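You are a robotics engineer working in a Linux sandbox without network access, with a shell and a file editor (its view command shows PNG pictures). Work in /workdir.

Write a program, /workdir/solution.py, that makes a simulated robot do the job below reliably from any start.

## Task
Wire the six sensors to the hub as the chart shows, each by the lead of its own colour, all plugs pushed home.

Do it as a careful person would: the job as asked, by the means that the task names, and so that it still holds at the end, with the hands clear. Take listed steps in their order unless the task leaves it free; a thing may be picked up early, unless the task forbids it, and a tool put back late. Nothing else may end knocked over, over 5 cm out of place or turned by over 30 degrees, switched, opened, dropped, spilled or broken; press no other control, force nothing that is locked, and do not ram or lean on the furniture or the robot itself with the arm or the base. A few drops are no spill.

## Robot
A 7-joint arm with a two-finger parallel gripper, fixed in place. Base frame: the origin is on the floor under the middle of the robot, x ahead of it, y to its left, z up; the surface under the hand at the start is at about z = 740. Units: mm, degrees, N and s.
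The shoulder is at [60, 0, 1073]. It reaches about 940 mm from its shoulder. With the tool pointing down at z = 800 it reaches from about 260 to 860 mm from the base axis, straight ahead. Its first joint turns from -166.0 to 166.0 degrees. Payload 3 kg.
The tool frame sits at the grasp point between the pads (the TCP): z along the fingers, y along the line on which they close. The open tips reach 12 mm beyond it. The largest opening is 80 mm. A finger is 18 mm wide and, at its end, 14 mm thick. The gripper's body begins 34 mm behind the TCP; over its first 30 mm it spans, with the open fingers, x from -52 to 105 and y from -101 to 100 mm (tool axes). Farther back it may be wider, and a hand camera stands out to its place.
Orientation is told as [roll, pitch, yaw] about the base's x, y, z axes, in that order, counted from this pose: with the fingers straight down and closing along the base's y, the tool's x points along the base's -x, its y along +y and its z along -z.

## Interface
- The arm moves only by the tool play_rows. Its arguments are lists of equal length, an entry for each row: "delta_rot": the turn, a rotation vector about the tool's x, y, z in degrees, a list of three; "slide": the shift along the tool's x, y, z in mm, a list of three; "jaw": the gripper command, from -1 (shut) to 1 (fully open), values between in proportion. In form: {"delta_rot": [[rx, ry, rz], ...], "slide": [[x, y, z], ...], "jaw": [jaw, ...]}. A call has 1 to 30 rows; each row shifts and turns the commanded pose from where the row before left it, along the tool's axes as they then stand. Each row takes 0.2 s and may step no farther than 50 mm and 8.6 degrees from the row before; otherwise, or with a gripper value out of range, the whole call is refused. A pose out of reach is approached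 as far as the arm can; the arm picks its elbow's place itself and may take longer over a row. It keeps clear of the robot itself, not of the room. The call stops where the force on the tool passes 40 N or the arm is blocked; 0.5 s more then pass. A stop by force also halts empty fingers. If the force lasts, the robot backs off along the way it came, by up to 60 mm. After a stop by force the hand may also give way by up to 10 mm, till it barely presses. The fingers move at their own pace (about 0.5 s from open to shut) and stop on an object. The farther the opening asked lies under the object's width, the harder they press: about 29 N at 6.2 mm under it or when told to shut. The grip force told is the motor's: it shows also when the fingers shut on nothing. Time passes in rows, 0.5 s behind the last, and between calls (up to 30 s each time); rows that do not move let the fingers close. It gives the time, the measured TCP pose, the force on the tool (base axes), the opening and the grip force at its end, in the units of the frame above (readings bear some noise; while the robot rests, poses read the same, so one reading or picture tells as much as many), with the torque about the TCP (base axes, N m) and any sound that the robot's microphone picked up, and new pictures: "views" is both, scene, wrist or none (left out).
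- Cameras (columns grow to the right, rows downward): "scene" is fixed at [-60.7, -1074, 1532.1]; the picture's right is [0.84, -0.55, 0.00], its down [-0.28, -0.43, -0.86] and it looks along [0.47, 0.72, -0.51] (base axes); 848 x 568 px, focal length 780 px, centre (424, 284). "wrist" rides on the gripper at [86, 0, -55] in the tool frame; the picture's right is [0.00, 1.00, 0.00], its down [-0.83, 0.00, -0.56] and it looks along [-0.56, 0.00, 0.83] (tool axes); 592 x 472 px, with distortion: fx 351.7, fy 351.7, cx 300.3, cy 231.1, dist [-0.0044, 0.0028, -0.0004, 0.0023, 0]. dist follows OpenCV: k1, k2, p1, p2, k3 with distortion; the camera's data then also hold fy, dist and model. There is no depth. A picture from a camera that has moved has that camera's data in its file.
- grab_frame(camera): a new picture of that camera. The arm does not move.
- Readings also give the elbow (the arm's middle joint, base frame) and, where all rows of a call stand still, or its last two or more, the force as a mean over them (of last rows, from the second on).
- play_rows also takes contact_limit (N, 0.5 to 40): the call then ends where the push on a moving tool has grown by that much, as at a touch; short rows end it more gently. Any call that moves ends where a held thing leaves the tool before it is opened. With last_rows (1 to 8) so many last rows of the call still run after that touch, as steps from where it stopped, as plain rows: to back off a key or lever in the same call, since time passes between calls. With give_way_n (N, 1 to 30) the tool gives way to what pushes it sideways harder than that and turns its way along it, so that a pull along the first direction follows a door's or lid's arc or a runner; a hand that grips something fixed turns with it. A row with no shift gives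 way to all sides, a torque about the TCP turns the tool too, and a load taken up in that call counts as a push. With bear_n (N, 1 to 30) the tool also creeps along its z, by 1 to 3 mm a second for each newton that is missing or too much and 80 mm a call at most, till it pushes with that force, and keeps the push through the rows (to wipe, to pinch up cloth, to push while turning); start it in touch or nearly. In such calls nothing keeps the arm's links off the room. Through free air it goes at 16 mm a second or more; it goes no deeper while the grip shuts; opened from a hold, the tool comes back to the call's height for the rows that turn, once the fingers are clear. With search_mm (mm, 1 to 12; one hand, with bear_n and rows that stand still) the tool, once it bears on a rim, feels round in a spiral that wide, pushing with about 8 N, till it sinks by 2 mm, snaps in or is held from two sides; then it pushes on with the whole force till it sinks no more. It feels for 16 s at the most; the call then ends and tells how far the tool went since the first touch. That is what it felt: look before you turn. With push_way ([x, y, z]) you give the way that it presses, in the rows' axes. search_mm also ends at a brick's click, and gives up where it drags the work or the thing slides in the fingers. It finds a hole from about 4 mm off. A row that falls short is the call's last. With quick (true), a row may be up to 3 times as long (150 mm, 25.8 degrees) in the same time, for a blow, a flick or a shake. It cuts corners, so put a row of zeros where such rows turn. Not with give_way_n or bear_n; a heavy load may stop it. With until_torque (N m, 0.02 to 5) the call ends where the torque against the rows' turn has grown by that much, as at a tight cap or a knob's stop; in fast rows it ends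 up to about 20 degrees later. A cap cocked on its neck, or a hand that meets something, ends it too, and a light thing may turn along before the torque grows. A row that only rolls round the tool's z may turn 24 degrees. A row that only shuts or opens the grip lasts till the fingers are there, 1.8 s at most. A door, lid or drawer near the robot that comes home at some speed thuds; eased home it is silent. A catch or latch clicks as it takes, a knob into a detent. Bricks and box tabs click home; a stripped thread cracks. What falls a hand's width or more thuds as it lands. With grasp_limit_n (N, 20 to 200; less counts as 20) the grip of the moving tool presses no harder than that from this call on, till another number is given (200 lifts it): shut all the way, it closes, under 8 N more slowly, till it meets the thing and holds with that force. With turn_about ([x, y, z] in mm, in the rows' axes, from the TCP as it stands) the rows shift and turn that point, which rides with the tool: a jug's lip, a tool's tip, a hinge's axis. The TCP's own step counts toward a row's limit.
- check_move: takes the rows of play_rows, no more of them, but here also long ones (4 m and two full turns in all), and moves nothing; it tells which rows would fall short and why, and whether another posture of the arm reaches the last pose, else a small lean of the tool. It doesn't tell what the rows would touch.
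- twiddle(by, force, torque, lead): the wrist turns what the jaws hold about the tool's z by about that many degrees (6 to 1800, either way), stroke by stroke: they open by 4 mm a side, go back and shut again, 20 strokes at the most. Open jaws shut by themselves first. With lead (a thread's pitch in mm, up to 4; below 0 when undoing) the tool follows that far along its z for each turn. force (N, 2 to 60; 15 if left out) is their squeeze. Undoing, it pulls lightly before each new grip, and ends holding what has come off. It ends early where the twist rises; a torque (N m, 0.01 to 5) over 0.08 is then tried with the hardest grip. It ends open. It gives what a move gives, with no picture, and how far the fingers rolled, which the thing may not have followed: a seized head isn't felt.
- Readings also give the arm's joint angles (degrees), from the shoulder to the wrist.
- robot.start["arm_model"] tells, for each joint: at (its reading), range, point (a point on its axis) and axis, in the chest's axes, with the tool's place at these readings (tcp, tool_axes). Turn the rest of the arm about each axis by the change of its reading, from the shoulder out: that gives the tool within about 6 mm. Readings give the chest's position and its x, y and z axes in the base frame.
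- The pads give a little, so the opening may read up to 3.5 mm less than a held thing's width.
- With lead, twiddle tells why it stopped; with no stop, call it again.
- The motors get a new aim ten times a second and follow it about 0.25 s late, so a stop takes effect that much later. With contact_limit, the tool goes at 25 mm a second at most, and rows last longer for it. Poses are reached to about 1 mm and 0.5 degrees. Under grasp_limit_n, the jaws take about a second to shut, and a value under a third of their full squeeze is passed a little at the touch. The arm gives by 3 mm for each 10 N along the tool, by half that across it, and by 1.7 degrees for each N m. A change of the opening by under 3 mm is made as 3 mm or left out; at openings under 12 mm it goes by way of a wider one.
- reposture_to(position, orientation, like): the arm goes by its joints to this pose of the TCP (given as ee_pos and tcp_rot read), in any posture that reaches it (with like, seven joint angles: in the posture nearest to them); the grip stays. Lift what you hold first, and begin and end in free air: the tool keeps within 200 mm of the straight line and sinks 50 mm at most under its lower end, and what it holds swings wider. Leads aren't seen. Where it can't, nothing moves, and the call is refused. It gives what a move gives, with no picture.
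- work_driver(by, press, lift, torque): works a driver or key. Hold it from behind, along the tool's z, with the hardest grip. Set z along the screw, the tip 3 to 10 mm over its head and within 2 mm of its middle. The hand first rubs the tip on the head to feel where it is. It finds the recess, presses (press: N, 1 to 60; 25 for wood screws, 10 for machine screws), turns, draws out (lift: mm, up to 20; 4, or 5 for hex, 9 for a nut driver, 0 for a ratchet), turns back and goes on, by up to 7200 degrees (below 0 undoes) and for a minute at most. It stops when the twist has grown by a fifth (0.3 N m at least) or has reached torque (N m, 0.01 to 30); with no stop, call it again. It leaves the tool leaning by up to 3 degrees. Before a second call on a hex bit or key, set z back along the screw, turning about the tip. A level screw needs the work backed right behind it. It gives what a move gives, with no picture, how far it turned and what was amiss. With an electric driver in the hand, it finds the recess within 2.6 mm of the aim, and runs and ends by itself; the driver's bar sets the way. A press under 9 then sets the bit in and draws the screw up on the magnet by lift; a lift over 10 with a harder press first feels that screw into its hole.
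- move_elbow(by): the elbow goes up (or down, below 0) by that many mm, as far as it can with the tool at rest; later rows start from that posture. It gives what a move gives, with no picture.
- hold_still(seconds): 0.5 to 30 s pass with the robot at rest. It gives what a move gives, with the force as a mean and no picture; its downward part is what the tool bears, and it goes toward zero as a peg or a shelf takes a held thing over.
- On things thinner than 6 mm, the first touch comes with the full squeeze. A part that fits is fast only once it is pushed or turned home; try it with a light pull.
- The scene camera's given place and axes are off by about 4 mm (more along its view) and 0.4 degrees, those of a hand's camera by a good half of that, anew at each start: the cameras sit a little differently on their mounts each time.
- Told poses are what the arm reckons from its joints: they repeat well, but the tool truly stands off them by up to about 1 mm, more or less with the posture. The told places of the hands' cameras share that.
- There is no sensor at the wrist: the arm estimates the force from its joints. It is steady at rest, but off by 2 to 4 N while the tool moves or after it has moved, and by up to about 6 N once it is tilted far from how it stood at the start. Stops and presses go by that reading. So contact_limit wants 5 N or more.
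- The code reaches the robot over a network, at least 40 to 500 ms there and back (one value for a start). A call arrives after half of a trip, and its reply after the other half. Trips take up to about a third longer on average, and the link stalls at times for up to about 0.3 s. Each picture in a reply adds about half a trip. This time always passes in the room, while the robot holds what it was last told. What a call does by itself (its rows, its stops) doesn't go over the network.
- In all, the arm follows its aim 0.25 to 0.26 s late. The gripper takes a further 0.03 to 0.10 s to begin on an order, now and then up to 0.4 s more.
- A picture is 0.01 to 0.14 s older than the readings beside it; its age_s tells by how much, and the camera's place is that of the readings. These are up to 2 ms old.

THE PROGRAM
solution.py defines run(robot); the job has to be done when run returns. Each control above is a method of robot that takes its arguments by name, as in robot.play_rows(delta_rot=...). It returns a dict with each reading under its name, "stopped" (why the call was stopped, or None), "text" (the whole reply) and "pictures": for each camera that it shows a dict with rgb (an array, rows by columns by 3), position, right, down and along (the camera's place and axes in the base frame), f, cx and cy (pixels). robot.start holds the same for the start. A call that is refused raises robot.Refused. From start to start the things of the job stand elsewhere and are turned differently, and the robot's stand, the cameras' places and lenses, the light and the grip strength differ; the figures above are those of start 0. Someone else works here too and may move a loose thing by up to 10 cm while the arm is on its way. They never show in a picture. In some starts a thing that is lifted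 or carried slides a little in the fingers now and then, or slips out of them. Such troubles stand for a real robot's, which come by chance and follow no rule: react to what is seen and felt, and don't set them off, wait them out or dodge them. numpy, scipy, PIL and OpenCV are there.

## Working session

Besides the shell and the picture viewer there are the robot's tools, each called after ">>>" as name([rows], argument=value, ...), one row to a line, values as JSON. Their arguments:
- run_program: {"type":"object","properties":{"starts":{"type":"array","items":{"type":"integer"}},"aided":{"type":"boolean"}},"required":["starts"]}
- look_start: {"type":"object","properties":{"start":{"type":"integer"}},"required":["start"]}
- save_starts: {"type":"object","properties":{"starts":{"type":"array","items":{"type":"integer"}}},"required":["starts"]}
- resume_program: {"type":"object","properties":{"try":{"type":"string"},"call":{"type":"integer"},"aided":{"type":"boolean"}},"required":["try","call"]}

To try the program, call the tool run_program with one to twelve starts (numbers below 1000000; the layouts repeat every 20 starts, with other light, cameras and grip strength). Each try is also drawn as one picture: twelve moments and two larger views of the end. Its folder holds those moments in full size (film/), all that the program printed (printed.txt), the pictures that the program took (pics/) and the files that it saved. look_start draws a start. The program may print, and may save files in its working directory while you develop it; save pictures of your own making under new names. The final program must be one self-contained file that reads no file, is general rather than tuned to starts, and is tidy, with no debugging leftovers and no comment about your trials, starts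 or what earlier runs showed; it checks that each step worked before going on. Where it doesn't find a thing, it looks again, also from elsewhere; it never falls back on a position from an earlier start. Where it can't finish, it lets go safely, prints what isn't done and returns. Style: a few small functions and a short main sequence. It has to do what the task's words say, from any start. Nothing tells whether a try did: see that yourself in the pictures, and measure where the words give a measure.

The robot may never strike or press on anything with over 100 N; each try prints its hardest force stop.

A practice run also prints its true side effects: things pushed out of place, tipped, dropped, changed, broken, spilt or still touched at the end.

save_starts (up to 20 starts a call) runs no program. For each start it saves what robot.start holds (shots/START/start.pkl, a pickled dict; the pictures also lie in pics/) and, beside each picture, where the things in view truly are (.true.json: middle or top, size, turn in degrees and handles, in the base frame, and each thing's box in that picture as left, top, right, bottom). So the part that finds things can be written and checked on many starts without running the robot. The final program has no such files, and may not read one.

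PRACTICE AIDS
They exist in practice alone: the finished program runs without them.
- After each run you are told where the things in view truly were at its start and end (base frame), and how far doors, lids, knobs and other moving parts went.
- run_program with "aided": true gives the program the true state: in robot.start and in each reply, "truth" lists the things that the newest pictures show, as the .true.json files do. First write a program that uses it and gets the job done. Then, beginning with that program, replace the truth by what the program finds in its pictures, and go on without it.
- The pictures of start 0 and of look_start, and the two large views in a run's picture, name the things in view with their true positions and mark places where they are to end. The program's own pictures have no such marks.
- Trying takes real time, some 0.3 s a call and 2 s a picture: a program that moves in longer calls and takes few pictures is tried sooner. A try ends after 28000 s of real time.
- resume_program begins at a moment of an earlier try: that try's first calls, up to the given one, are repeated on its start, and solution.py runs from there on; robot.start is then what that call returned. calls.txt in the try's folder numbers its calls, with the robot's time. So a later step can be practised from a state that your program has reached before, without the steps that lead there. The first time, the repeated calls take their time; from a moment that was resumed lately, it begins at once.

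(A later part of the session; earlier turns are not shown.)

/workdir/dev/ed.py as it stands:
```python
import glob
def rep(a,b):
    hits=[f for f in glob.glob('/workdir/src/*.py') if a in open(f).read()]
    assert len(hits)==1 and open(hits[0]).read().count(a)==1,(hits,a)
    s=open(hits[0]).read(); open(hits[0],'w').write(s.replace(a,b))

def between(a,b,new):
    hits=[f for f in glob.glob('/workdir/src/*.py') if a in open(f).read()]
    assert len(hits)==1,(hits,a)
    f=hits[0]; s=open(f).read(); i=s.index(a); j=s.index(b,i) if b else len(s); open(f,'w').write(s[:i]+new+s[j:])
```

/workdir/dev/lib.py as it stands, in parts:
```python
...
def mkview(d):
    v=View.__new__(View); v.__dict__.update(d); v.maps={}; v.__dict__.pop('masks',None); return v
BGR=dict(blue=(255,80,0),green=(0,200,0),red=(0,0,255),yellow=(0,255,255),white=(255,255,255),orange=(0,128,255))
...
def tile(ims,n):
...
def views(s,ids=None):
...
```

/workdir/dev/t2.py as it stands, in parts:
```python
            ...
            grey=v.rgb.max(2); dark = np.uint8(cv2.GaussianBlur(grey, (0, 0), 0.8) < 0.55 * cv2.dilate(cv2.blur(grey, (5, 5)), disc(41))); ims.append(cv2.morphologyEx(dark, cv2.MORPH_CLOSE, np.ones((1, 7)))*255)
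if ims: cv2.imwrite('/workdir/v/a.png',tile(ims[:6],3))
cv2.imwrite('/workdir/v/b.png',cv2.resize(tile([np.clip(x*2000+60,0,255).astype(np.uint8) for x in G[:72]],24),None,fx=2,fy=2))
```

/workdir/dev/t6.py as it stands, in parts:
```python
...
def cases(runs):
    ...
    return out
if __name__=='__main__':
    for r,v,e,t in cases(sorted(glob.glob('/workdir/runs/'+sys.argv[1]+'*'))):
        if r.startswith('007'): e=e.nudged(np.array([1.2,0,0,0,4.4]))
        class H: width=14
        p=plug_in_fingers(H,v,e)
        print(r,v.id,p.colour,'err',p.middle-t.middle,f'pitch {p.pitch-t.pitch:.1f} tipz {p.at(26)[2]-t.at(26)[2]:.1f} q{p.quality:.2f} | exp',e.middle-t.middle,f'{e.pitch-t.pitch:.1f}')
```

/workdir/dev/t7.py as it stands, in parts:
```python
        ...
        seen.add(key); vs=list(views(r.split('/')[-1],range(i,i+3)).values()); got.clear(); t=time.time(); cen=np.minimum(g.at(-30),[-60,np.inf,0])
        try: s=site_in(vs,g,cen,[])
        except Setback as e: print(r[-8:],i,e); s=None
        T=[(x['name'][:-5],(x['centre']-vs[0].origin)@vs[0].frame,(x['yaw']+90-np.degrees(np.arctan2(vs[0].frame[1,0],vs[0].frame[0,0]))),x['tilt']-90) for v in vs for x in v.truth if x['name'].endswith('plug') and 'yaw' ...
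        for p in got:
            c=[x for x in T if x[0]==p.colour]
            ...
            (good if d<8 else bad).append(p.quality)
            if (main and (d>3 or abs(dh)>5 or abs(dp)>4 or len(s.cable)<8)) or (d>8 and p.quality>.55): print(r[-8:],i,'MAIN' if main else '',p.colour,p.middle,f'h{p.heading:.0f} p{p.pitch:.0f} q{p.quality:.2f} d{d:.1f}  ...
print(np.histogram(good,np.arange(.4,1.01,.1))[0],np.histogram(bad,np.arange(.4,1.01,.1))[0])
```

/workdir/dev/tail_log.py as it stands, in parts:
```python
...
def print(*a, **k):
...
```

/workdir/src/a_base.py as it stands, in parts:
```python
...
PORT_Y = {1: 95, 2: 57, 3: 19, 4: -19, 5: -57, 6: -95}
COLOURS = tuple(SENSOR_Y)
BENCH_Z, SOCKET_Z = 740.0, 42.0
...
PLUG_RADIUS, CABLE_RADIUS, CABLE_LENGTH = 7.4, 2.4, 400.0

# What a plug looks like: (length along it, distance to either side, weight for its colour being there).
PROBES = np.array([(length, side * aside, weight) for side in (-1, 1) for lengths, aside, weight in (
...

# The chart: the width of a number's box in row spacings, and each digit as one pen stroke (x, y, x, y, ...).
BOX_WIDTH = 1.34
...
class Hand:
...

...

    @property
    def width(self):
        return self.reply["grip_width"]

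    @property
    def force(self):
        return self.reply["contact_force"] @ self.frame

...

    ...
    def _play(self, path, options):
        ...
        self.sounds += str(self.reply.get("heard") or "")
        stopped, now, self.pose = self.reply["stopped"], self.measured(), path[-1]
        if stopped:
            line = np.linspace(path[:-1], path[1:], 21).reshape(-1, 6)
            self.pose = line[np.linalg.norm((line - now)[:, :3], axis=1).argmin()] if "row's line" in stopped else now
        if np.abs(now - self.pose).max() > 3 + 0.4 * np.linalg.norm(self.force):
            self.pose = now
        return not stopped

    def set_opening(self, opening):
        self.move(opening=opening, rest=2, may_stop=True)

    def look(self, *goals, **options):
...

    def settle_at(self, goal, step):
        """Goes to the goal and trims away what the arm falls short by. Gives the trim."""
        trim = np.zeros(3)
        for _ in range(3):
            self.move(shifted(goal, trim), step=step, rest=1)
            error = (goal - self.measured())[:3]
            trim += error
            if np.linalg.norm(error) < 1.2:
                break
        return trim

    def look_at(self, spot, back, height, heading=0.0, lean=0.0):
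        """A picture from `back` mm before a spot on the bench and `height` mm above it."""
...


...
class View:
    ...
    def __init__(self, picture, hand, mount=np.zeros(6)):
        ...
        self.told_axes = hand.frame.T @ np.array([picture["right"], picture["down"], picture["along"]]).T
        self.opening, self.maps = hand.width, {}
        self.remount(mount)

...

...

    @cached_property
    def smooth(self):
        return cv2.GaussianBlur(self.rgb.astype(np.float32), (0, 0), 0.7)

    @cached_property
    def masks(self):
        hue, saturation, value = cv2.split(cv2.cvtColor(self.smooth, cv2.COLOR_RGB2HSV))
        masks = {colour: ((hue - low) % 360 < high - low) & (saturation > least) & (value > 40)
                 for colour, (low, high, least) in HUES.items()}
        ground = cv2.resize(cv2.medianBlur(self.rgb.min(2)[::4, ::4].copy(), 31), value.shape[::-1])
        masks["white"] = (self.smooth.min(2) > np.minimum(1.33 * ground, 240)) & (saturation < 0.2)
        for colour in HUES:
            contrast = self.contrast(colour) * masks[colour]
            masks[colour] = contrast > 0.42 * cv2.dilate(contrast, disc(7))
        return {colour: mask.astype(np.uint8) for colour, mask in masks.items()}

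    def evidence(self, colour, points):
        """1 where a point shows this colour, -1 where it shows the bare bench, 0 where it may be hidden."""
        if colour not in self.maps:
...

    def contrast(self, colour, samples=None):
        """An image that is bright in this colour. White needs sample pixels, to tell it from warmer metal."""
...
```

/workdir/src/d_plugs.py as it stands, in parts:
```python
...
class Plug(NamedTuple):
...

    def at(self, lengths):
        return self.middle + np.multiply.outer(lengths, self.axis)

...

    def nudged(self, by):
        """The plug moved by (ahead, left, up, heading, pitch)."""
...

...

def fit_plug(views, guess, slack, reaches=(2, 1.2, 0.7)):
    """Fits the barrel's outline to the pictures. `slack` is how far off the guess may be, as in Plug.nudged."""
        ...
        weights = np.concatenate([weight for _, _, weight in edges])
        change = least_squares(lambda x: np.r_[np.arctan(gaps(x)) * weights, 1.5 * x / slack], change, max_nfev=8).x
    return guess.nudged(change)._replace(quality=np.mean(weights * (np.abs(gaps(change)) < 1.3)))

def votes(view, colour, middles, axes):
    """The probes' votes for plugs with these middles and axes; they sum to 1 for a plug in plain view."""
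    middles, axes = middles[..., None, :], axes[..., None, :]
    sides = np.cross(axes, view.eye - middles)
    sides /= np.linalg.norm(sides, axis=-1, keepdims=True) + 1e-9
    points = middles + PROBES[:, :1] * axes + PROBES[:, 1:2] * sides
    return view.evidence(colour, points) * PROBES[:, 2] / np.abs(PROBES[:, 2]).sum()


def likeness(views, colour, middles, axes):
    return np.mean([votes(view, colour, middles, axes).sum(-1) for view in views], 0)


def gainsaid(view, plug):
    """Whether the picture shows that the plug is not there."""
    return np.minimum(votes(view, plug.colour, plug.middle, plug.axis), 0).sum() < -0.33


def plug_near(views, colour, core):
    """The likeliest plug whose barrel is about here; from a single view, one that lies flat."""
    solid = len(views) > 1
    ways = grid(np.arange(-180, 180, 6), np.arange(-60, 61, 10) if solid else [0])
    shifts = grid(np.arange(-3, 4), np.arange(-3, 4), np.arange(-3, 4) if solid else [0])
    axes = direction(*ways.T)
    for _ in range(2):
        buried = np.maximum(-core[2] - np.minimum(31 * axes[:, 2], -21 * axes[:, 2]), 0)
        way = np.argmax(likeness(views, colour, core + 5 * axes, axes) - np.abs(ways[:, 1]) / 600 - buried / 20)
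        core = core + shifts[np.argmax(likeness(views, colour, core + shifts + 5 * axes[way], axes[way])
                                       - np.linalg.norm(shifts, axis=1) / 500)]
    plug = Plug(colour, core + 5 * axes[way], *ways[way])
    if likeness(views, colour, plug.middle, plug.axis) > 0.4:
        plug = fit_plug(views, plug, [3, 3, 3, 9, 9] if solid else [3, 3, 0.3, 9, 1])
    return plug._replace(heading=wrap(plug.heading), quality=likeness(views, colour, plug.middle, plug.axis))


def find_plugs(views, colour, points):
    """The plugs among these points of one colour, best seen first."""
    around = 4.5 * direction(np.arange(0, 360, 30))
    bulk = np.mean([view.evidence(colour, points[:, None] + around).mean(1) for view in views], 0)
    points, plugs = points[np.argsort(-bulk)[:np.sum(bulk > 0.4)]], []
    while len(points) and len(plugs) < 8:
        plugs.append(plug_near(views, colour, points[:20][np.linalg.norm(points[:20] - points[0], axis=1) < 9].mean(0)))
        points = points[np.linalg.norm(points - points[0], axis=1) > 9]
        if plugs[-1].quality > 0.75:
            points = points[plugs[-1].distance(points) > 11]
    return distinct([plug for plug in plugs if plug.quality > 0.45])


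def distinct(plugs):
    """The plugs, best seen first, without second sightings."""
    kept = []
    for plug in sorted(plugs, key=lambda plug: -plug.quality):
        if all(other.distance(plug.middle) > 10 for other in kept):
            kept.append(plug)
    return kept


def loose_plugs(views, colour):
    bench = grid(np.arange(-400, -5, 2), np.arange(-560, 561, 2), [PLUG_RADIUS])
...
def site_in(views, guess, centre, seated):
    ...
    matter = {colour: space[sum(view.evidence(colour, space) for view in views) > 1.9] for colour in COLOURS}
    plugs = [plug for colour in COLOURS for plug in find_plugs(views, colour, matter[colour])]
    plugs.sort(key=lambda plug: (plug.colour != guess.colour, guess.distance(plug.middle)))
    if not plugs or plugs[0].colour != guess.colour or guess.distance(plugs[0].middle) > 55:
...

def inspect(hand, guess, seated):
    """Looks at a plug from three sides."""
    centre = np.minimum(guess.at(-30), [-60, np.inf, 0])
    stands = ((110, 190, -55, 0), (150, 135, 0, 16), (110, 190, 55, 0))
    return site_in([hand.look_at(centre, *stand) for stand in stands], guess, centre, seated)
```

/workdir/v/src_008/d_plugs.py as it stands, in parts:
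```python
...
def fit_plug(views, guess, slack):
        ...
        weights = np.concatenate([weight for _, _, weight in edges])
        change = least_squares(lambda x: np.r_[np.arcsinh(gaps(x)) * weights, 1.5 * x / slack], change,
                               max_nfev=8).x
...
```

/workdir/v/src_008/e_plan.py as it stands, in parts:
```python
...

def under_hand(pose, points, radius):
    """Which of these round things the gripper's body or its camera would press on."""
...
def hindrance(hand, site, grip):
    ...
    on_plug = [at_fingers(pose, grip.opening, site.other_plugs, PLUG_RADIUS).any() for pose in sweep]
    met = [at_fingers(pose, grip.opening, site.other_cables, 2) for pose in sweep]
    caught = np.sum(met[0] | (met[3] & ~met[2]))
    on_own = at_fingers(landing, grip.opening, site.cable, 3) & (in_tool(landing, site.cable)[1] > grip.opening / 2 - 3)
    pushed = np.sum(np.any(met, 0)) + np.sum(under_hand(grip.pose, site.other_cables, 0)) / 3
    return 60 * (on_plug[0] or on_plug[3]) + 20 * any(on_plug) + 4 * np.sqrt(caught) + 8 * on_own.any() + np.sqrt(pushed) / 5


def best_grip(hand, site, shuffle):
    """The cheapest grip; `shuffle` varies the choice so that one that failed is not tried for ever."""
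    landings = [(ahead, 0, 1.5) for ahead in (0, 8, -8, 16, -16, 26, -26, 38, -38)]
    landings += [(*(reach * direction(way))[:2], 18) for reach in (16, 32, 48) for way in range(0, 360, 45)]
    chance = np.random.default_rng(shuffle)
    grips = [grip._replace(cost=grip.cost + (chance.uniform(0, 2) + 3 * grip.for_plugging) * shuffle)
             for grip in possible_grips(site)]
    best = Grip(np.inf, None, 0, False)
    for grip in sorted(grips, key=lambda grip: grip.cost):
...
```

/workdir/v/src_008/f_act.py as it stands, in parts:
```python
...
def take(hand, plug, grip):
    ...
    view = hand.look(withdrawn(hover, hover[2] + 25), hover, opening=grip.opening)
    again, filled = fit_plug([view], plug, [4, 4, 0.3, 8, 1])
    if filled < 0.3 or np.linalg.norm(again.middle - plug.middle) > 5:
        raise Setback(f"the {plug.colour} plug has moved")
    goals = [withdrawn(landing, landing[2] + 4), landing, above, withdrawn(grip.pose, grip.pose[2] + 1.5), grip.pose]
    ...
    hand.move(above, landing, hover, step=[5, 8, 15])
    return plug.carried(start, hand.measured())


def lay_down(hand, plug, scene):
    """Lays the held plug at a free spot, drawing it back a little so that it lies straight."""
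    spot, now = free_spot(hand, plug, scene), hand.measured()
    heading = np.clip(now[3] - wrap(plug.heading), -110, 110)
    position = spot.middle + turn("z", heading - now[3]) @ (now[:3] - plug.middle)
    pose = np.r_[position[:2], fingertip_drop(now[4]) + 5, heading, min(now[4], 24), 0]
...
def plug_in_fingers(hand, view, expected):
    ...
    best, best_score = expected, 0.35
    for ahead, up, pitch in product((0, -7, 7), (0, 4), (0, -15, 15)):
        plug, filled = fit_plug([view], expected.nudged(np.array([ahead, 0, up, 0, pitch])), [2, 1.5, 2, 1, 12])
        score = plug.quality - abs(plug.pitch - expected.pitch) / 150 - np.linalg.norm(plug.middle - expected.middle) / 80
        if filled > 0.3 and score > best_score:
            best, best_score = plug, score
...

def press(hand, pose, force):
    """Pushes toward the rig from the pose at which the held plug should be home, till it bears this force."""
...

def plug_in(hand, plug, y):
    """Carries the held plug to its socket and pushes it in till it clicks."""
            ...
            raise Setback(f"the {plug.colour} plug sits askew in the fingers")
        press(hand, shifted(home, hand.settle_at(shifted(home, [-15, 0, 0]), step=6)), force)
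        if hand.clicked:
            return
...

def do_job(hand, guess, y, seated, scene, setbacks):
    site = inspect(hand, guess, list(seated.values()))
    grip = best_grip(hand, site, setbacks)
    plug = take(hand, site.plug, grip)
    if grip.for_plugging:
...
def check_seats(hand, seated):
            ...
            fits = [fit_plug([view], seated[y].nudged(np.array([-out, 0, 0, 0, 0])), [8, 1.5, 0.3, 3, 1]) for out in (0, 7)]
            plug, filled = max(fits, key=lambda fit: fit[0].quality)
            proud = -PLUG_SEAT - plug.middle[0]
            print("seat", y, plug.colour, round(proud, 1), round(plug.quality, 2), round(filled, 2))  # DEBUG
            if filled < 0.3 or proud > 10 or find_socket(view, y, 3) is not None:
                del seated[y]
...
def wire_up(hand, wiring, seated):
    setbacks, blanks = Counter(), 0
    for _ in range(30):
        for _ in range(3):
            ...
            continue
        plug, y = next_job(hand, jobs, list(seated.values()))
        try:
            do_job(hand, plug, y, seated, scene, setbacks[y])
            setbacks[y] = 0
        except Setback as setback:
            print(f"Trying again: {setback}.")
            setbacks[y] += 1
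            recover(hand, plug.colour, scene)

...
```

```bash
cd /workdir/dev; python3 - <<'E'
from ed import rep,between
between('    def evidence','    def contrast','''    @cached_property
    def signs(self):
        """For each colour: 1 where it shows, -1 where no lead does, and 0 where it may be hidden."""
        signs = {}
        for colour, y in SENSOR_Y.items():
            covered = cv2.dilate(np.max([self.masks[other] for other in COLOURS if other != colour], 0), disc(3))
            signs[colour] = np.where(self.masks[colour], 1, np.float32(covered) - 1)
            self.blank(signs[colour], grid([0, 50], [y - 27, y + 27], [8, 70]))
        return signs

    def blank(self, image, corners):
        cv2.fillConvexPoly(image, cv2.convexHull(np.int32(self.project(corners).round())), 0)

    def evidence(self, colour, points):
        pixels = self.project(points)
        return sample(self.signs[colour], pixels) * self.shows(pixels)

''')
rep("self.opening, self.maps = hand.width, {}","self.opening = hand.width")
between('# What a plug looks like','# The chart: the width','''# What a plug looks like: (mm along it, mm to its side, mm toward the eye, weight for its colour being there).
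PROBES = np.array([(length, side * aside, near, weight) for side in (-1, 1) for lengths, aside, near, weight in (
    ((-13, -8, -3, 3), 5.7, 0, 1.3), ((-13, 3), 3, 5, 0.8), ((-13, 3), 3, -5, 0.8), ((-19, -23, -28, -32), 0.5, 0, 0.8),
    ((-13, -5, 3), 9.5, 0, -1), ((-25,), 7, -4, -1), ((13, 21), 3, 4, -1.2)) for length in lengths])

''')
rep("reaches=(2, 1.2, 0.7)","reaches=(3, 2, 1.2, 0.7)")
rep("np.arctan(gaps(x))","np.arcsinh(gaps(x))")
between('def votes','def gainsaid','''def votes(view, colour, middles, axes):
    """The probes' votes for plugs with these middles and axes; they sum to 1 for a plug in plain view."""
    middles, axes = middles[..., None, :], axes[..., None, :]
    sides = np.cross(axes, view.eye - middles)
    sides /= np.linalg.norm(sides, axis=-1, keepdims=True) + 1e-9
    points = middles + PROBES[:, :1] * axes + PROBES[:, 1:2] * sides + PROBES[:, 2:3] * np.cross(sides, axes)
    return view.evidence(colour, points) * PROBES[:, 3] / np.abs(PROBES[:, 3]).sum()


def likeness(views, colour, middles, axes):
    """The views' mean vote. Bare bench where the plug should be counts double."""
    cast = np.array([votes(view, colour, middles, axes) for view in views])
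    return (cast + np.minimum(cast, 0) * (PROBES[:, 3] > 0)).sum(-1).mean(0)


''')
between('def plug_near','def distinct','''def plug_near(views, colour, core):
    """The likeliest plug whose barrel is about here; from a single view, one that lies flat."""
    solid = len(views) > 1
    ways = grid(np.arange(-180, 180, 6), np.arange(-60, 61, 10) if solid else [0])
    shifts = grid(*[np.arange(-4.5, 5, 1.5)] * 2, np.arange(-4.5, 5, 1.5) if solid else [0])
    axes = direction(*ways.T)
    for _ in range(3):
        buried = np.maximum(-core[2] - np.minimum(31 * axes[:, 2], -21 * axes[:, 2]), 0)
        way = np.argmax(likeness(views, colour, core + 5 * axes, axes) - np.abs(ways[:, 1]) / 600 - buried / 20)
        scores = likeness(views, colour, core + shifts + 5 * axes[way], axes[way])
        core = core + shifts[np.argmax(scores - np.linalg.norm(shifts, axis=1) / 500)]
    plug = Plug(colour, core + 5 * axes[way], *ways[way])
    return fit_plug(views, plug, [4, 4, 4, 15, 15] if solid else [4, 4, 0.3, 15, 1]) if scores.max() > 0.3 else plug


def find_plugs(views, colour, points):
    """The plugs among these points of one colour. Each that is found is blanked out of the views."""
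    around, plugs, doubtful = 4.5 * direction(np.arange(0, 360, 30)), [], []

    def rating(plug):
        return (2 * likeness(views, colour, plug.middle, plug.axis) + plug.quality) / 3

    def accept(plug):
        plugs.append(plug._replace(heading=wrap(plug.heading), quality=rating(plug)))
        for view in views:
            view.blank(view.signs[colour], plug.hull)

    for _ in range(8):
        bulk = np.mean([view.evidence(colour, points[:, None] + around).mean(1) for view in views], 0)
        points = points[np.argsort(-bulk)[:np.sum(bulk > 0.4)]]
        if not len(points):
            break
        apart = np.linalg.norm(points - points[0], axis=1)
        plug, points = plug_near(views, colour, points[:40][apart[:40] < 12].mean(0)), points[apart > 8]
        (accept if rating(plug) > 0.8 else doubtful.append)(plug)
    for plug in sorted(doubtful, key=rating, reverse=True):
        if rating(plug) > 0.5:
            accept(plug)
    return plugs


''')
rep('''    def at(self, lengths):''','''    @property
    def hull(self):
        ring = 8.3 * direction(90, np.arange(0, 360, 30)) @ turn("ZY", [self.heading, -self.pitch]).T
        return (self.at([BARREL_REAR - 1, PLUG_SEAT])[:, None] + ring).reshape(-1, 3)

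    def at(self, lengths):''')
rep('''    plugs = [plug for colour in COLOURS for plug in find_plugs(views, colour, matter[colour])]
''','''    for view, plug in product(views, seated):
        view.blank(view.signs[plug.colour], plug.hull)
    plugs = [plug for colour in COLOURS for plug in find_plugs(views, colour, matter[colour])]
''')
s=open('t7.py').read()
a=s.index("        try: s=site_in"); b=s.index("        T=["); c=s.index("        for p in got")
s=s[:a]+s[b:c]+"""        st={}
        for x in re.finditer(r'HOME (\\w+) (\\S+)',L[:m.start()]): st[int(x[2])]=seated_plug(x[1],int(x[2]))
"""+s[a:b].replace("cen,[]","cen,list(st.values())")+s[c:]
s=s.replace("(d>8 and p.quality>.55)","(d>8 and p.quality>.6)").replace("abs(dh)>5 or","(abs(dh)>5 and abs(x[3])<3) or")
open('t7.py','w').write(s)
s=open('lib.py').read().replace("v.__dict__.pop('masks',None)","[v.__dict__.pop(k,None) for k in ('masks','signs','smooth')]"); open('lib.py','w').write(s)
E
cd ..; time python3 dev/t7.py 008 | tail -30
```

```text
8_start1 218 MAIN yellow [-149.   -25.3    8.4] h-2 p-0 q0.98 d2.0 dh-0 dp-0 6 1.6s
8_start5 71 the white plug is not where it was seen
8_start5 162  green [-81.9 203.2  11.6] h-162 p13 q0.65 d14.9 dh5 dp13  1.3s
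8_start5 181 MAIN blue [-98.4  -5.9  12.7] h-70 p16 q0.93 d1.1 dh-27 dp-1 5 0.9s
8_start5 188 MAIN blue [-146.2   22.8    9.8] h19 p-4 q0.98 d1.4 dh41 dp-0 5 0.4s
[ 0 22 21  9 23 79] [0 1 1 0 0 0]
real	1m4.635s
user	1m9.700s
sys	0m0.968s
```

```bash
cd /workdir; cat > dev/show.py <<'E'
from lib import *
# usage: show.py start:id,id,... ...
ims=[]
for a in sys.argv[1:]:
    s,ids=a.split(':'); ids=[int(i) for i in ids.split(',')]; V=views(s,ids)
    for i in ids:
        im=np.ascontiguousarray(V[i].rgb[::-1,::-1,::-1]); cv2.putText(im,f'{s}:{i}',(5,20),0,.7,(255,0,255),2); ims.append(im)
im=tile(ims,min(3,len(ims)) if len(ims) not in (4,8,12) else 4)
k=1500/max(1500,im.shape[1]); cv2.imwrite('/workdir/v/a.png',cv2.resize(im,None,fx=k,fy=k,interpolation=cv2.INTER_AREA))
E
python3 dev/show.py 1:218,219,220 5:71,72,73,188,189,190; grep -A1 "SURVEY v70 " runs/008_start5/log.txt
```

```text
[123 t334] SURVEY v70 dt1.1 b57(-173,137,-24) b335(-143,196,-29) g-19(-66,207,13) r175(-76,136,-37) y-175(-115,-350,-16) y-95(-97,-288,-16) w-255(-63,-7,29) w19(-135,193,-16) o-335(-54,-201,-5) o-57(-49,-137,-5)
[123 t334] JOB dt0.3 white[-134.5  192.7    7.4] h-16.1 p-0.1 q0.88 -> 19
```

View /workdir/v/a.png

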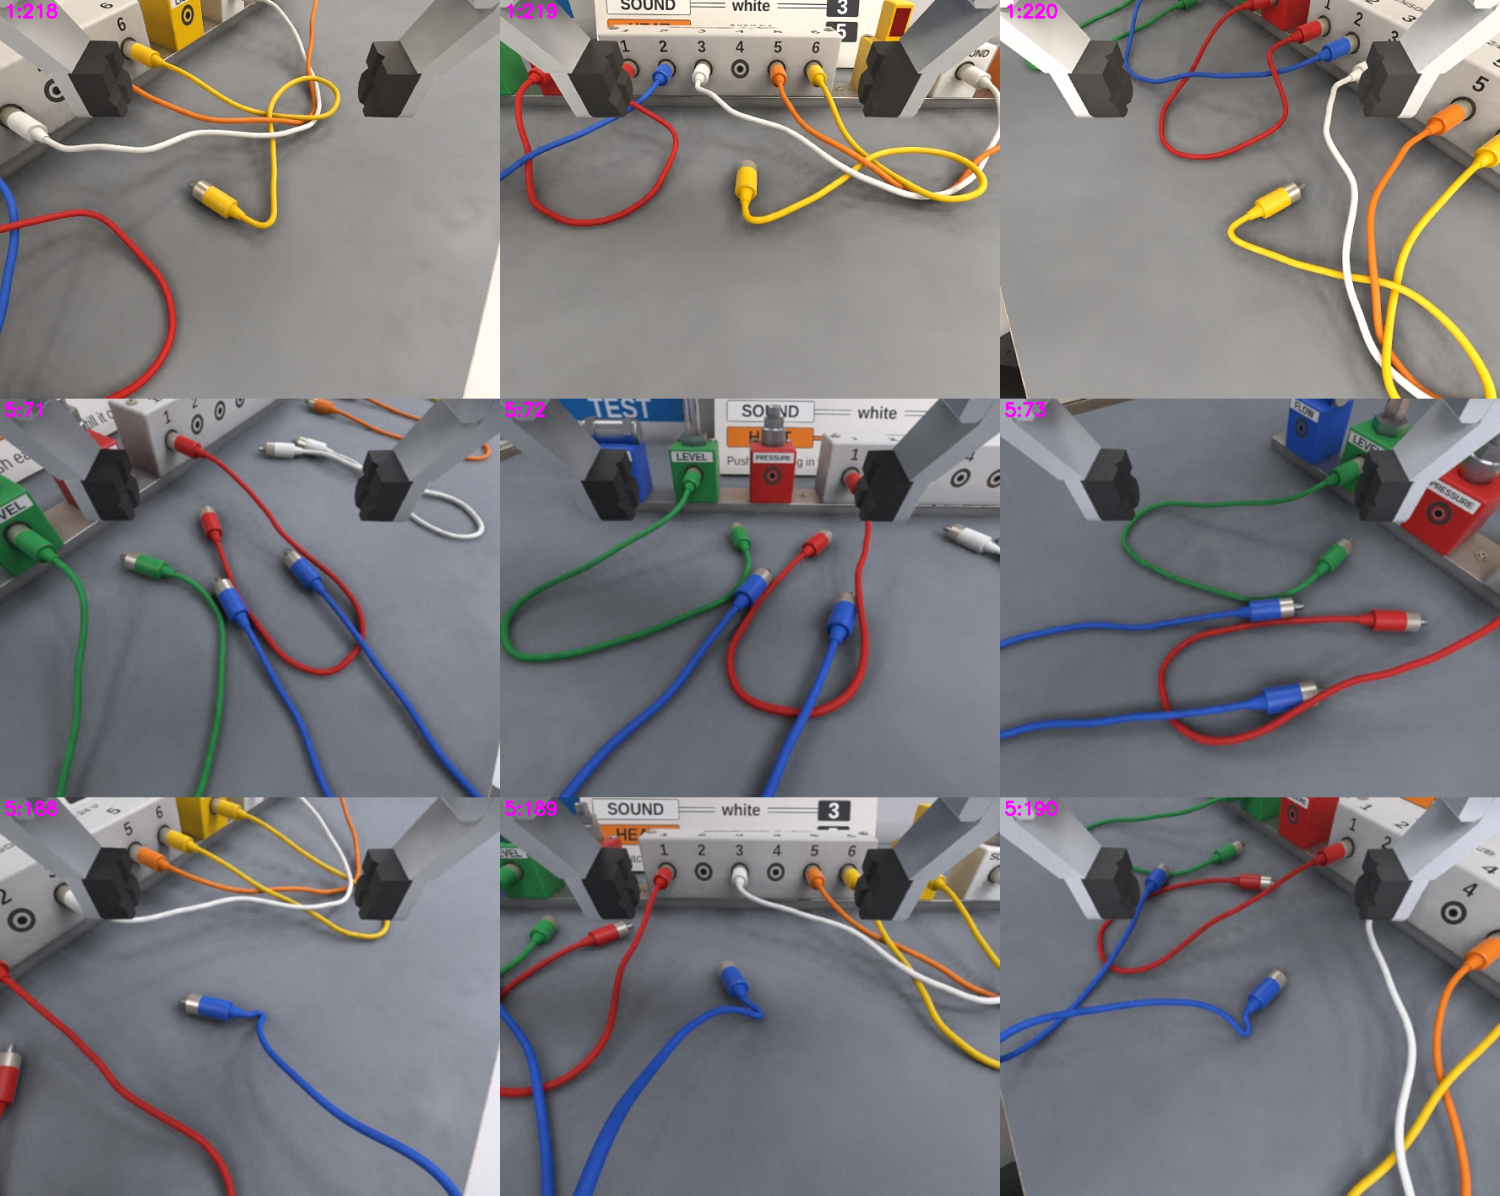

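```bash
cd /workdir/dev; python3 - <<'E'
from ed import rep,between
rep("COLOURS = tuple(SENSOR_Y)",'COLOURS = ("blue", "green", "red", "yellow", "orange", "white")')
rep('''        for view in views:
            view.blank(view.signs[colour], plug.hull)
''','''        blank_out(views, plug)
''')
rep('''    for view, plug in product(views, seated):
        view.blank(view.signs[plug.colour], plug.hull)
''','''    for plug in seated:
        blank_out(views, plug)
''')
rep('''def find_plugs(''','''def blank_out(views, plug):
    """Keeps a known plug from being found again, or its metal from being taken for white."""
    for view, colour in product(views, (plug.colour, "white")):
        view.blank(view.signs[colour], plug.hull)


def find_plugs(''')
rep('''    """The plugs among these points of one colour. Each that is found is blanked out of the views."""''','''    """The plugs among these points of one colour."""''')
rep('''        stopped, now, self.pose = self.reply["stopped"], self.measured(), path[-1]
        if stopped:
            line = np.linspace(path[:-1], path[1:], 21).reshape(-1, 6)
            self.pose = line[np.linalg.norm((line - now)[:, :3], axis=1).argmin()] if "row's line" in stopped else now
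        if np.abs(now - self.pose).max() > 3 + 0.4 * np.linalg.norm(self.force):
            self.pose = now
        return not stopped
''','''        error, force = self.measured() - path[-1], np.linalg.norm(self.force)
        lost = self.reply["stopped"] or np.abs(error).max() > 3 + 0.4 * force
        self.pose = path[-1] + error * (1 if lost else 0.3 if force < 6 else 0)
        return not self.reply["stopped"]
''')
rep('''        self.move(opening=opening, rest=2, may_stop=True)
''','''        if not self.move(opening=opening, rest=2, may_stop=True):
            self.move(shifted(self.pose, [0, 0, 0.7]), rest=3, may_stop=True)
''')
between('    def settle_at','    def look_at','''    def settle_at(self, goal, step):
        """Goes to the goal and trims away what the arm falls short by."""
        for _ in range(3):
            self.move(goal, step=step, rest=1)
            self.pose[:3] = self.measured()[:3]
            if np.linalg.norm((goal - self.pose)[:3]) < 1.5:
                return

''')
rep('''        press(hand, shifted(home, hand.settle_at(shifted(home, [-15, 0, 0]), step=6)), force)
''','''        hand.settle_at(shifted(home, [-16, 0, 0]), step=6)
        press(hand, home, force)
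''')
between('def press','def plug_in(','''def press(hand, home, force):
    """Pushes the held plug past the pose at which it should be home, till it clicks or bears this force."""
    hand.sounds, x = "", home[0] + 2 + force / 3.5
    for _ in range(3):
        start = np.r_[max(hand.pose[0], home[0] - 14), home[1:]]
        pushed = hand.move(start, np.r_[min(x, FINGERS_NEAREST), home[1:]], step=1.8, rest=1, contact_limit=36, may_stop=True)
        if not pushed or hand.clicked or -hand.force[0] > force - 3:
            break
        x += 1 + (force + hand.force[0]) / 3.5
    hand.move(np.r_[hand.measured()[0] - 0.3, hand.pose[1:]], step=4, may_stop=True)


''')
rep('''    again, filled = fit_plug([view], plug, [4, 4, 0.3, 8, 1])
    if filled < 0.3 or np.linalg.norm(again.middle - plug.middle) > 5:
''','''    if gainsaid(view, plug):
''')
rep('''    return plug.carried(start, hand.measured())
''','''    return plug.squared(start).carried(start, hand.measured())
''')
rep('''    def nudged(self, by):''','''    def squared(self, pose):
        """The plug as fingers that shut on it at this pose leave it: midway between them and along their pads."""
        level = np.r_[pose[:4], 0, 0]
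        point = self.at((pose[:3] - self.middle) @ self.axis)
        skew = wrap(2 * (self.heading - pose[3])) / 2
        return self.carried(np.r_[point[:2], pose[2], pose[3] + skew, 0, 0], level) if abs(self.pitch) < 3 else \\
            self.carried(np.r_[point, pose[3] + skew, 0, 0],
                         np.r_[point + direction(pose[3] + 90) * ((pose[:3] - point) @ direction(pose[3] + 90)), pose[3], 0, 0])

    def nudged(self, by):''')
between("        level = np.r_[pose[:4], 0, 0]","    def nudged",'''        point, across = self.at((pose[:3] - self.middle) @ self.axis), direction(pose[3] + 90)
        skew = wrap(2 * (self.heading - pose[3])) / 2
        return self.carried(np.r_[point, skew, 0, 0], np.r_[point + across * ((pose[:3] - point) @ across), 0, 0, 0])

''')
rep('''        plug, filled = fit_plug([view], expected.nudged(np.array([ahead, 0, up, 0, pitch])), [2, 1.5, 2, 1, 12])
''','''        plug = fit_plug([view], expected.nudged(np.array([ahead, 0, up, 0, pitch])), [2, 1.5, 2, 1, 12], (1.6, 1.2, 0.7))
''')
rep("        if filled > 0.3 and score > best_score:","        if score > best_score:")
rep("product((0, -7, 7), (0, 4), (0, -15, 15))","product((0, -7, 7), (0, 3, -3), (0, -10, 10, -22, 22))")
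rep('''            plug, filled = max(fits, key=lambda fit: fit[0].quality)
''','''            plug = max(fits, key=lambda fit: fit.quality)
''')
rep(", round(filled, 2))  # DEBUG",")  # DEBUG")
rep("if filled < 0.3 or proud > 10 or","if plug.quality < 0.4 or proud > 10 or")
rep('''    on_own = at_fingers(landing, grip.opening, site.cable, 3) & (in_tool(landing, site.cable)[1] > grip.opening / 2 - 3)
''','''    own = (site.cable, 3), (site.plug.at(np.arange(-14, 20, 4)), PLUG_RADIUS)
    on_own = [any(under_fingers(pose, grip.opening, *part).any() for part in own) for pose in sweep]
''')
rep('''    return 60 * (on_plug[0] or on_plug[3]) + 20 * any(on_plug) + 4 * np.sqrt(caught) + 8 * on_own.any() + np.sqrt(pushed) / 5
''','''    return (60 * (on_plug[0] or on_plug[3]) + 20 * any(on_plug) + 30 * on_own[0] + 8 * any(on_own)
            + 4 * np.sqrt(caught) + np.sqrt(pushed) / 6)
''')
rep('''def under_hand(''','''def under_fingers(pose, opening, points, radius):
    x, y, z = in_tool(pose, points)
    return (np.abs(x) < 11) & (z < 11 + radius) & (np.abs(y - opening / 2 - 7) < 7 + radius)


def under_hand(''')
rep("at_fingers(pose, grip.opening, site.other_cables, 2)","at_fingers(pose, grip.opening, site.other_cables, 1.3)")
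rep('''def best_grip(hand, site, shuffle):
    """The cheapest grip; `shuffle` varies the choice so that one that failed is not tried for ever."""''','''def best_grip(hand, site, tries):
    """The cheapest grip. Earlier tries vary the choice, so that neither a failure nor a mere shift repeats for ever."""''')
rep('''    chance = np.random.default_rng(shuffle)
    grips = [grip._replace(cost=grip.cost + (chance.uniform(0, 2) + 3 * grip.for_plugging) * shuffle)
             for grip in possible_grips(site)]
''','''    chance = np.random.default_rng(tries.total())
    grips = [grip._replace(cost=grip.cost + chance.uniform(0, 1.5) * tries["failed"]
                           + 5 * tries["failed" if grip.for_plugging else "shifted"]) for grip in possible_grips(site)]
''')
rep('''def inspect(hand, guess, seated):
    """Looks at a plug from three sides."""''','''def inspect(hand, guess, seated, variant):
    """Looks at a plug from three sides."""''')
rep('''    stands = ((110, 190, -55, 0), (150, 135, 0, 16), (110, 190, 55, 0))
''','''    swing = (0, 20, -20)[variant % 3]
    stands = ((110, 190, swing - 55, 0), (150, 135, swing, 16), (110, 190, swing + 55, 0))
''')
rep('''def do_job(hand, guess, y, seated, scene, setbacks):
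    site = inspect(hand, guess, list(seated.values()))
    grip = best_grip(hand, site, setbacks)
''','''def do_job(hand, guess, y, seated, scene, tries):
    site = inspect(hand, guess, list(seated.values()), tries["failed"])
    grip = best_grip(hand, site, tries)
''')
rep('''        lay_down(hand, plug, scene)


def push_home''','''        lay_down(hand, plug, scene)
        tries["shifted"] += 1


def push_home''')
rep("    setbacks, blanks = Counter(), 0\n    for _ in range(30):","    tries, blanks = {y: Counter() for y in wiring}, 0\n    for _ in range(32):")
rep('''        plug, y = next_job(hand, jobs, list(seated.values()))
        try:
            do_job(hand, plug, y, seated, scene, setbacks[y])
            setbacks[y] = 0
''','''        least = min(tries[y].total() // 4 for _, y in jobs)
        plug, y = next_job(hand, [job for job in jobs if tries[job[1]].total() // 4 == least], list(seated.values()))
        try:
            do_job(hand, plug, y, seated, scene, tries[y])
''')
rep("            setbacks[y] += 1\n",'            tries[y]["failed"] += 1\n')
s=open('t6.py').read()
s=s.replace("        class H","        if r.startswith('008'): e=e.squared(v.pose)\n        class H")
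s=s.replace("        print(r,v.id","        E.append(np.r_[p.middle-t.middle,p.pitch-t.pitch,p.at(26)[2]-t.at(26)[2]])\n        if abs(E[-1][3])>3 or abs(E[-1][4])>2 or abs(E[-1][0])>3: print(r,v.id").replace("if __name__=='__main__':\n","if __name__=='__main__':\n    E=[]\n")+"    print(len(E),np.median(E,0),np.std(E,0))\n"
open('t6.py','w').write(s)
E
cd ..; python3 dev/t6.py 00[78]; cat > dev/t8.py <<'E'
# survey detections against the truth
from lib import *
import re
k=int(sys.argv[2]); Q=[]
for r in sorted(glob.glob('/workdir/runs/'+sys.argv[1]+'*')):
    L=open(r+'/log.txt').read()
    for m in list(re.finditer(r'SURVEY v(\d+)',L))[::k]:
        i=int(m[1]); vs=list(views(r.split('/')[-1],range(i-2,i+1)).values()); t=time.time()
        T=[(x['name'][:-5],(x['centre']-vs[0].origin)@vs[0].frame) for v in vs for x in v.truth if x['name'].endswith('plug')]
        for c in COLOURS:
            P=loose_plugs(vs,c); C=[]
            for n,x in T:
                if n==c and x[2]<35 and all(np.linalg.norm(x-y)>4 for y in C): C.append(x)
            if c=='orange': continue
            for x in C:
                q=[p.quality for p in P if np.linalg.norm(p.middle-x)<12]; Q+=q[:1]
                if not q: print(r[-8:],i,'missed',c,x)
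            for p in P:
                if all(np.linalg.norm(p.middle-x)>12 for x in C): print(r[-8:],i,'ghost',c,p.middle,round(p.heading),round(p.quality,2))
print(np.histogram(Q,np.arange(.4,1.01,.1))[0],time.time()-t)
E
python3 dev/t8.py 008 2 | tail -20
```

```text
007_start0 166 yellow err [-5.9 -0.3  1.5] pitch -1.9 tipz 0.7 q0.84 | exp [-7.2 -0.8  0.7] 12.1
007_start0 174 white err [-7.3 -2.2 -3.2] pitch 0.4 tipz -3.0 q0.48 | exp [ 0.4 -1.9 -1. ] 2.3
007_start0 197 white err [ 7.2 -0.7 -1.8] pitch -0.9 tipz -2.2 q0.63 | exp [-1.2 -1.3 -0.8] -4.8
007_start0 205 white err [ 8.8  0.2 -1.3] pitch 10.7 tipz 3.5 q0.67 | exp [ 0.5 -0.  -0.2] 1.1
008_start1 28 white err [1.  0.3 1.5] pitch 8.1 tipz 5.2 q0.86 | exp [ 1.  -0.3  1.7] 7.2
008_start1 91 red err [ 1.2 -0.3 -3.6] pitch -14.7 tipz -10.2 q0.88 | exp [ 0.7 -0.8  0.3] -1.9
008_start1 107 yellow err [-6.8  4.  -0.7] pitch -10.6 tipz -5.5 q0.86 | exp [-1.3  0.8  0.5] -1.2
008_start1 108 yellow err [ 1.8 -0.2  1.3] pitch -15.7 tipz -5.8 q0.82 | exp [ 1.2 -0.5 -1.1] -8.3
008_start1 109 yellow err [ 3.9 -0.8  0.3] pitch 0.8 tipz 0.6 q0.88 | exp [ 3.4 -1.4 -0.7] -13.0
008_start1 110 yellow err [ 4.  -1.3  1.9] pitch -27.1 tipz -10.2 q0.87 | exp [ 4.9 -2.2 -1.6] -20.0
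008_start1 111 yellow err [ 4.  -1.1  2.1] pitch -30.8 tipz -11.6 q0.85 | exp [ 4.8 -1.7 -1.9] -24.0
008_start1 119 white err [-9.3  0.1  3.8] pitch -16.2 tipz -3.5 q0.84 | exp [-3.1 -0.1  1.8] -8.0
008_start1 136 white err [2.8 1.1 2.9] pitch -25.4 tipz -8.5 q0.77 | exp [2.4 0.4 1.4] -19.0
008_start1 137 white err [-3.9 -1.4  3.1] pitch -31.0 tipz -10.6 q0.76 | exp [2.2 0.4 0.2] -24.9
008_start1 138 white err [3.9 1.4 3.4] pitch -45.0 tipz -14.4 q0.80 | exp [3.6 1.4 2.6] -49.1
008_start1 153 white err [1.  0.7 3.7] pitch -9.5 tipz -0.6 q0.79 | exp [ 1.3  0.  -0.1] -2.2
008_start1 173 yellow err [5.5 2.1 0.7] pitch -15.3 tipz -5.8 q0.89 | exp [ 4.8  1.4 -1.6] -27.9
008_start5 173 blue err [ 4.8  1.4 -0.7] pitch 4.5 tipz 1.3 q0.88 | exp [-3.3  1.1  0.4] -7.0
008_start5 174 blue err [-0.5  1.1  2.2] pitch -45.7 tipz -16.4 q0.73 | exp [0.2 0.8 0.9] -46.1
008_start5 175 blue err [0.7 1.3 2.2] pitch -63.1 tipz -21.0 q0.69 | exp [0.8 0.9 3.2] -62.7
008_start5 176 blue err [0.5 1.  2.1] pitch -64.0 tipz -21.2 q0.64 | exp [0.6 0.3 1.8] -63.8
008_start5 177 blue err [0.7 1.2 1.6] pitch -64.0 tipz -21.8 q0.69 | exp [0.7 0.9 1.9] -64.0
008_start5 210 red err [ 0.6  1.8 -3.8] pitch -24.0 tipz -14.5 q0.83 | exp [2.9 2.1 1. ] -22.0
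008_start5 211 red err [ 1.3  2.1 -4.6] pitch -28.3 tipz -16.8 q0.81 | exp [ 3.4  2.4 -0.2] -29.3
008_start5 212 red err [ 3.2  2.9 -5.2] pitch -35.5 tipz -19.9 q0.77 | exp [ 4.5  2.8 -0.1] -40.3
008_start5 229 red err [4.9 1.8 1.3] pitch -15.0 tipz -5.5 q0.86 | exp [-1.6  0.3  0.9] -3.1
79 [1.  0.7 0.3 0.7 0.5] [ 2.6  1.   1.5 16.2  6.3]
8_start5 180 ghost green [ 15.  251.7   7.5] 0 0.52
8_start5 180 ghost red [ -9.  102.9   7.4] -162 0.64
8_start5 180 ghost yellow [  -4.7 -111.1    7.4] -156 0.58
8_start5 180 ghost white [-5.8 25.4  7.4] 158 0.58
8_start5 195 ghost blue [-34.4  57.5   7.4] -173 0.53
8_start5 195 ghost green [ 15.9 251.8   7.5] -1 0.52
8_start5 195 ghost red [ -4.4 104.4   7.4] -170 0.64
8_start5 195 ghost yellow [  -6.9 -103.     7.4] 160 0.65
8_start5 195 ghost white [-5.2 24.8  7.4] 157 0.53
8_start5 215 ghost blue [-5.8 67.2  7.4] 161 0.7
8_start5 215 ghost green [ -6.6 -25.2   7.4] -160 0.63
8_start5 215 ghost red [ -9.1 102.5   7.4] -161 0.69
8_start5 215 ghost yellow [  -8.1 -102.4    7.4] 160 0.67
8_start5 215 ghost white [-6.4 24.8  7.4] 159 0.55
8_start5 233 ghost blue [-6.5 67.3  7.4] 160 0.67
8_start5 233 ghost green [ -6.1 -25.3   7.4] -161 0.63
8_start5 233 ghost red [ -8.2 102.1   7.4] -160 0.63
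8_start5 233 ghost yellow [  -4.8 -111.3    7.4] -156 0.55
8_start5 233 ghost white [-6.5 16.5  7.4] -157 0.59
[  0   0   5   4  26 224] 1.2496337890625
```

```bash
cd /workdir; cat > dev/t9.py <<'E'
from t6 import *
ims=[]
for r,v,e,t in cases(sorted(glob.glob('/workdir/runs/'+sys.argv[1]+'*'))):
    if f"{r.split('start')[1]}:{v.id}" in sys.argv[2:]:
        t=t._replace(heading=v.pose[3]); g=v.contrast(e.colour,v.project(t.at(np.arange(-13,4)))); g=cv2.cvtColor(np.clip(g,0,255).astype(np.uint8),cv2.COLOR_GRAY2BGR)
        u=int(v.middle[0]); k=2.4
        im=np.vstack([cv2.resize(x[290:440,u-36:u+36],None,fx=k,fy=k,interpolation=cv2.INTER_CUBIC)[::-1,::-1] for x in (v.rgb[:,:,::-1],g)]).copy()
        cv2.putText(im,f'{v.id} {t.pitch+v.pose[4]:.0f}',(5,20),0,.7,(255,0,255),2); ims.append(im)
cv2.imwrite('/workdir/v/a.png',tile(ims,min(len(ims),10)))
E
python3 dev/t9.py 008 1:27 1:28 1:91 1:110 1:119 1:136 1:137 1:138 1:153 5:174
```

```text
(no output)
```

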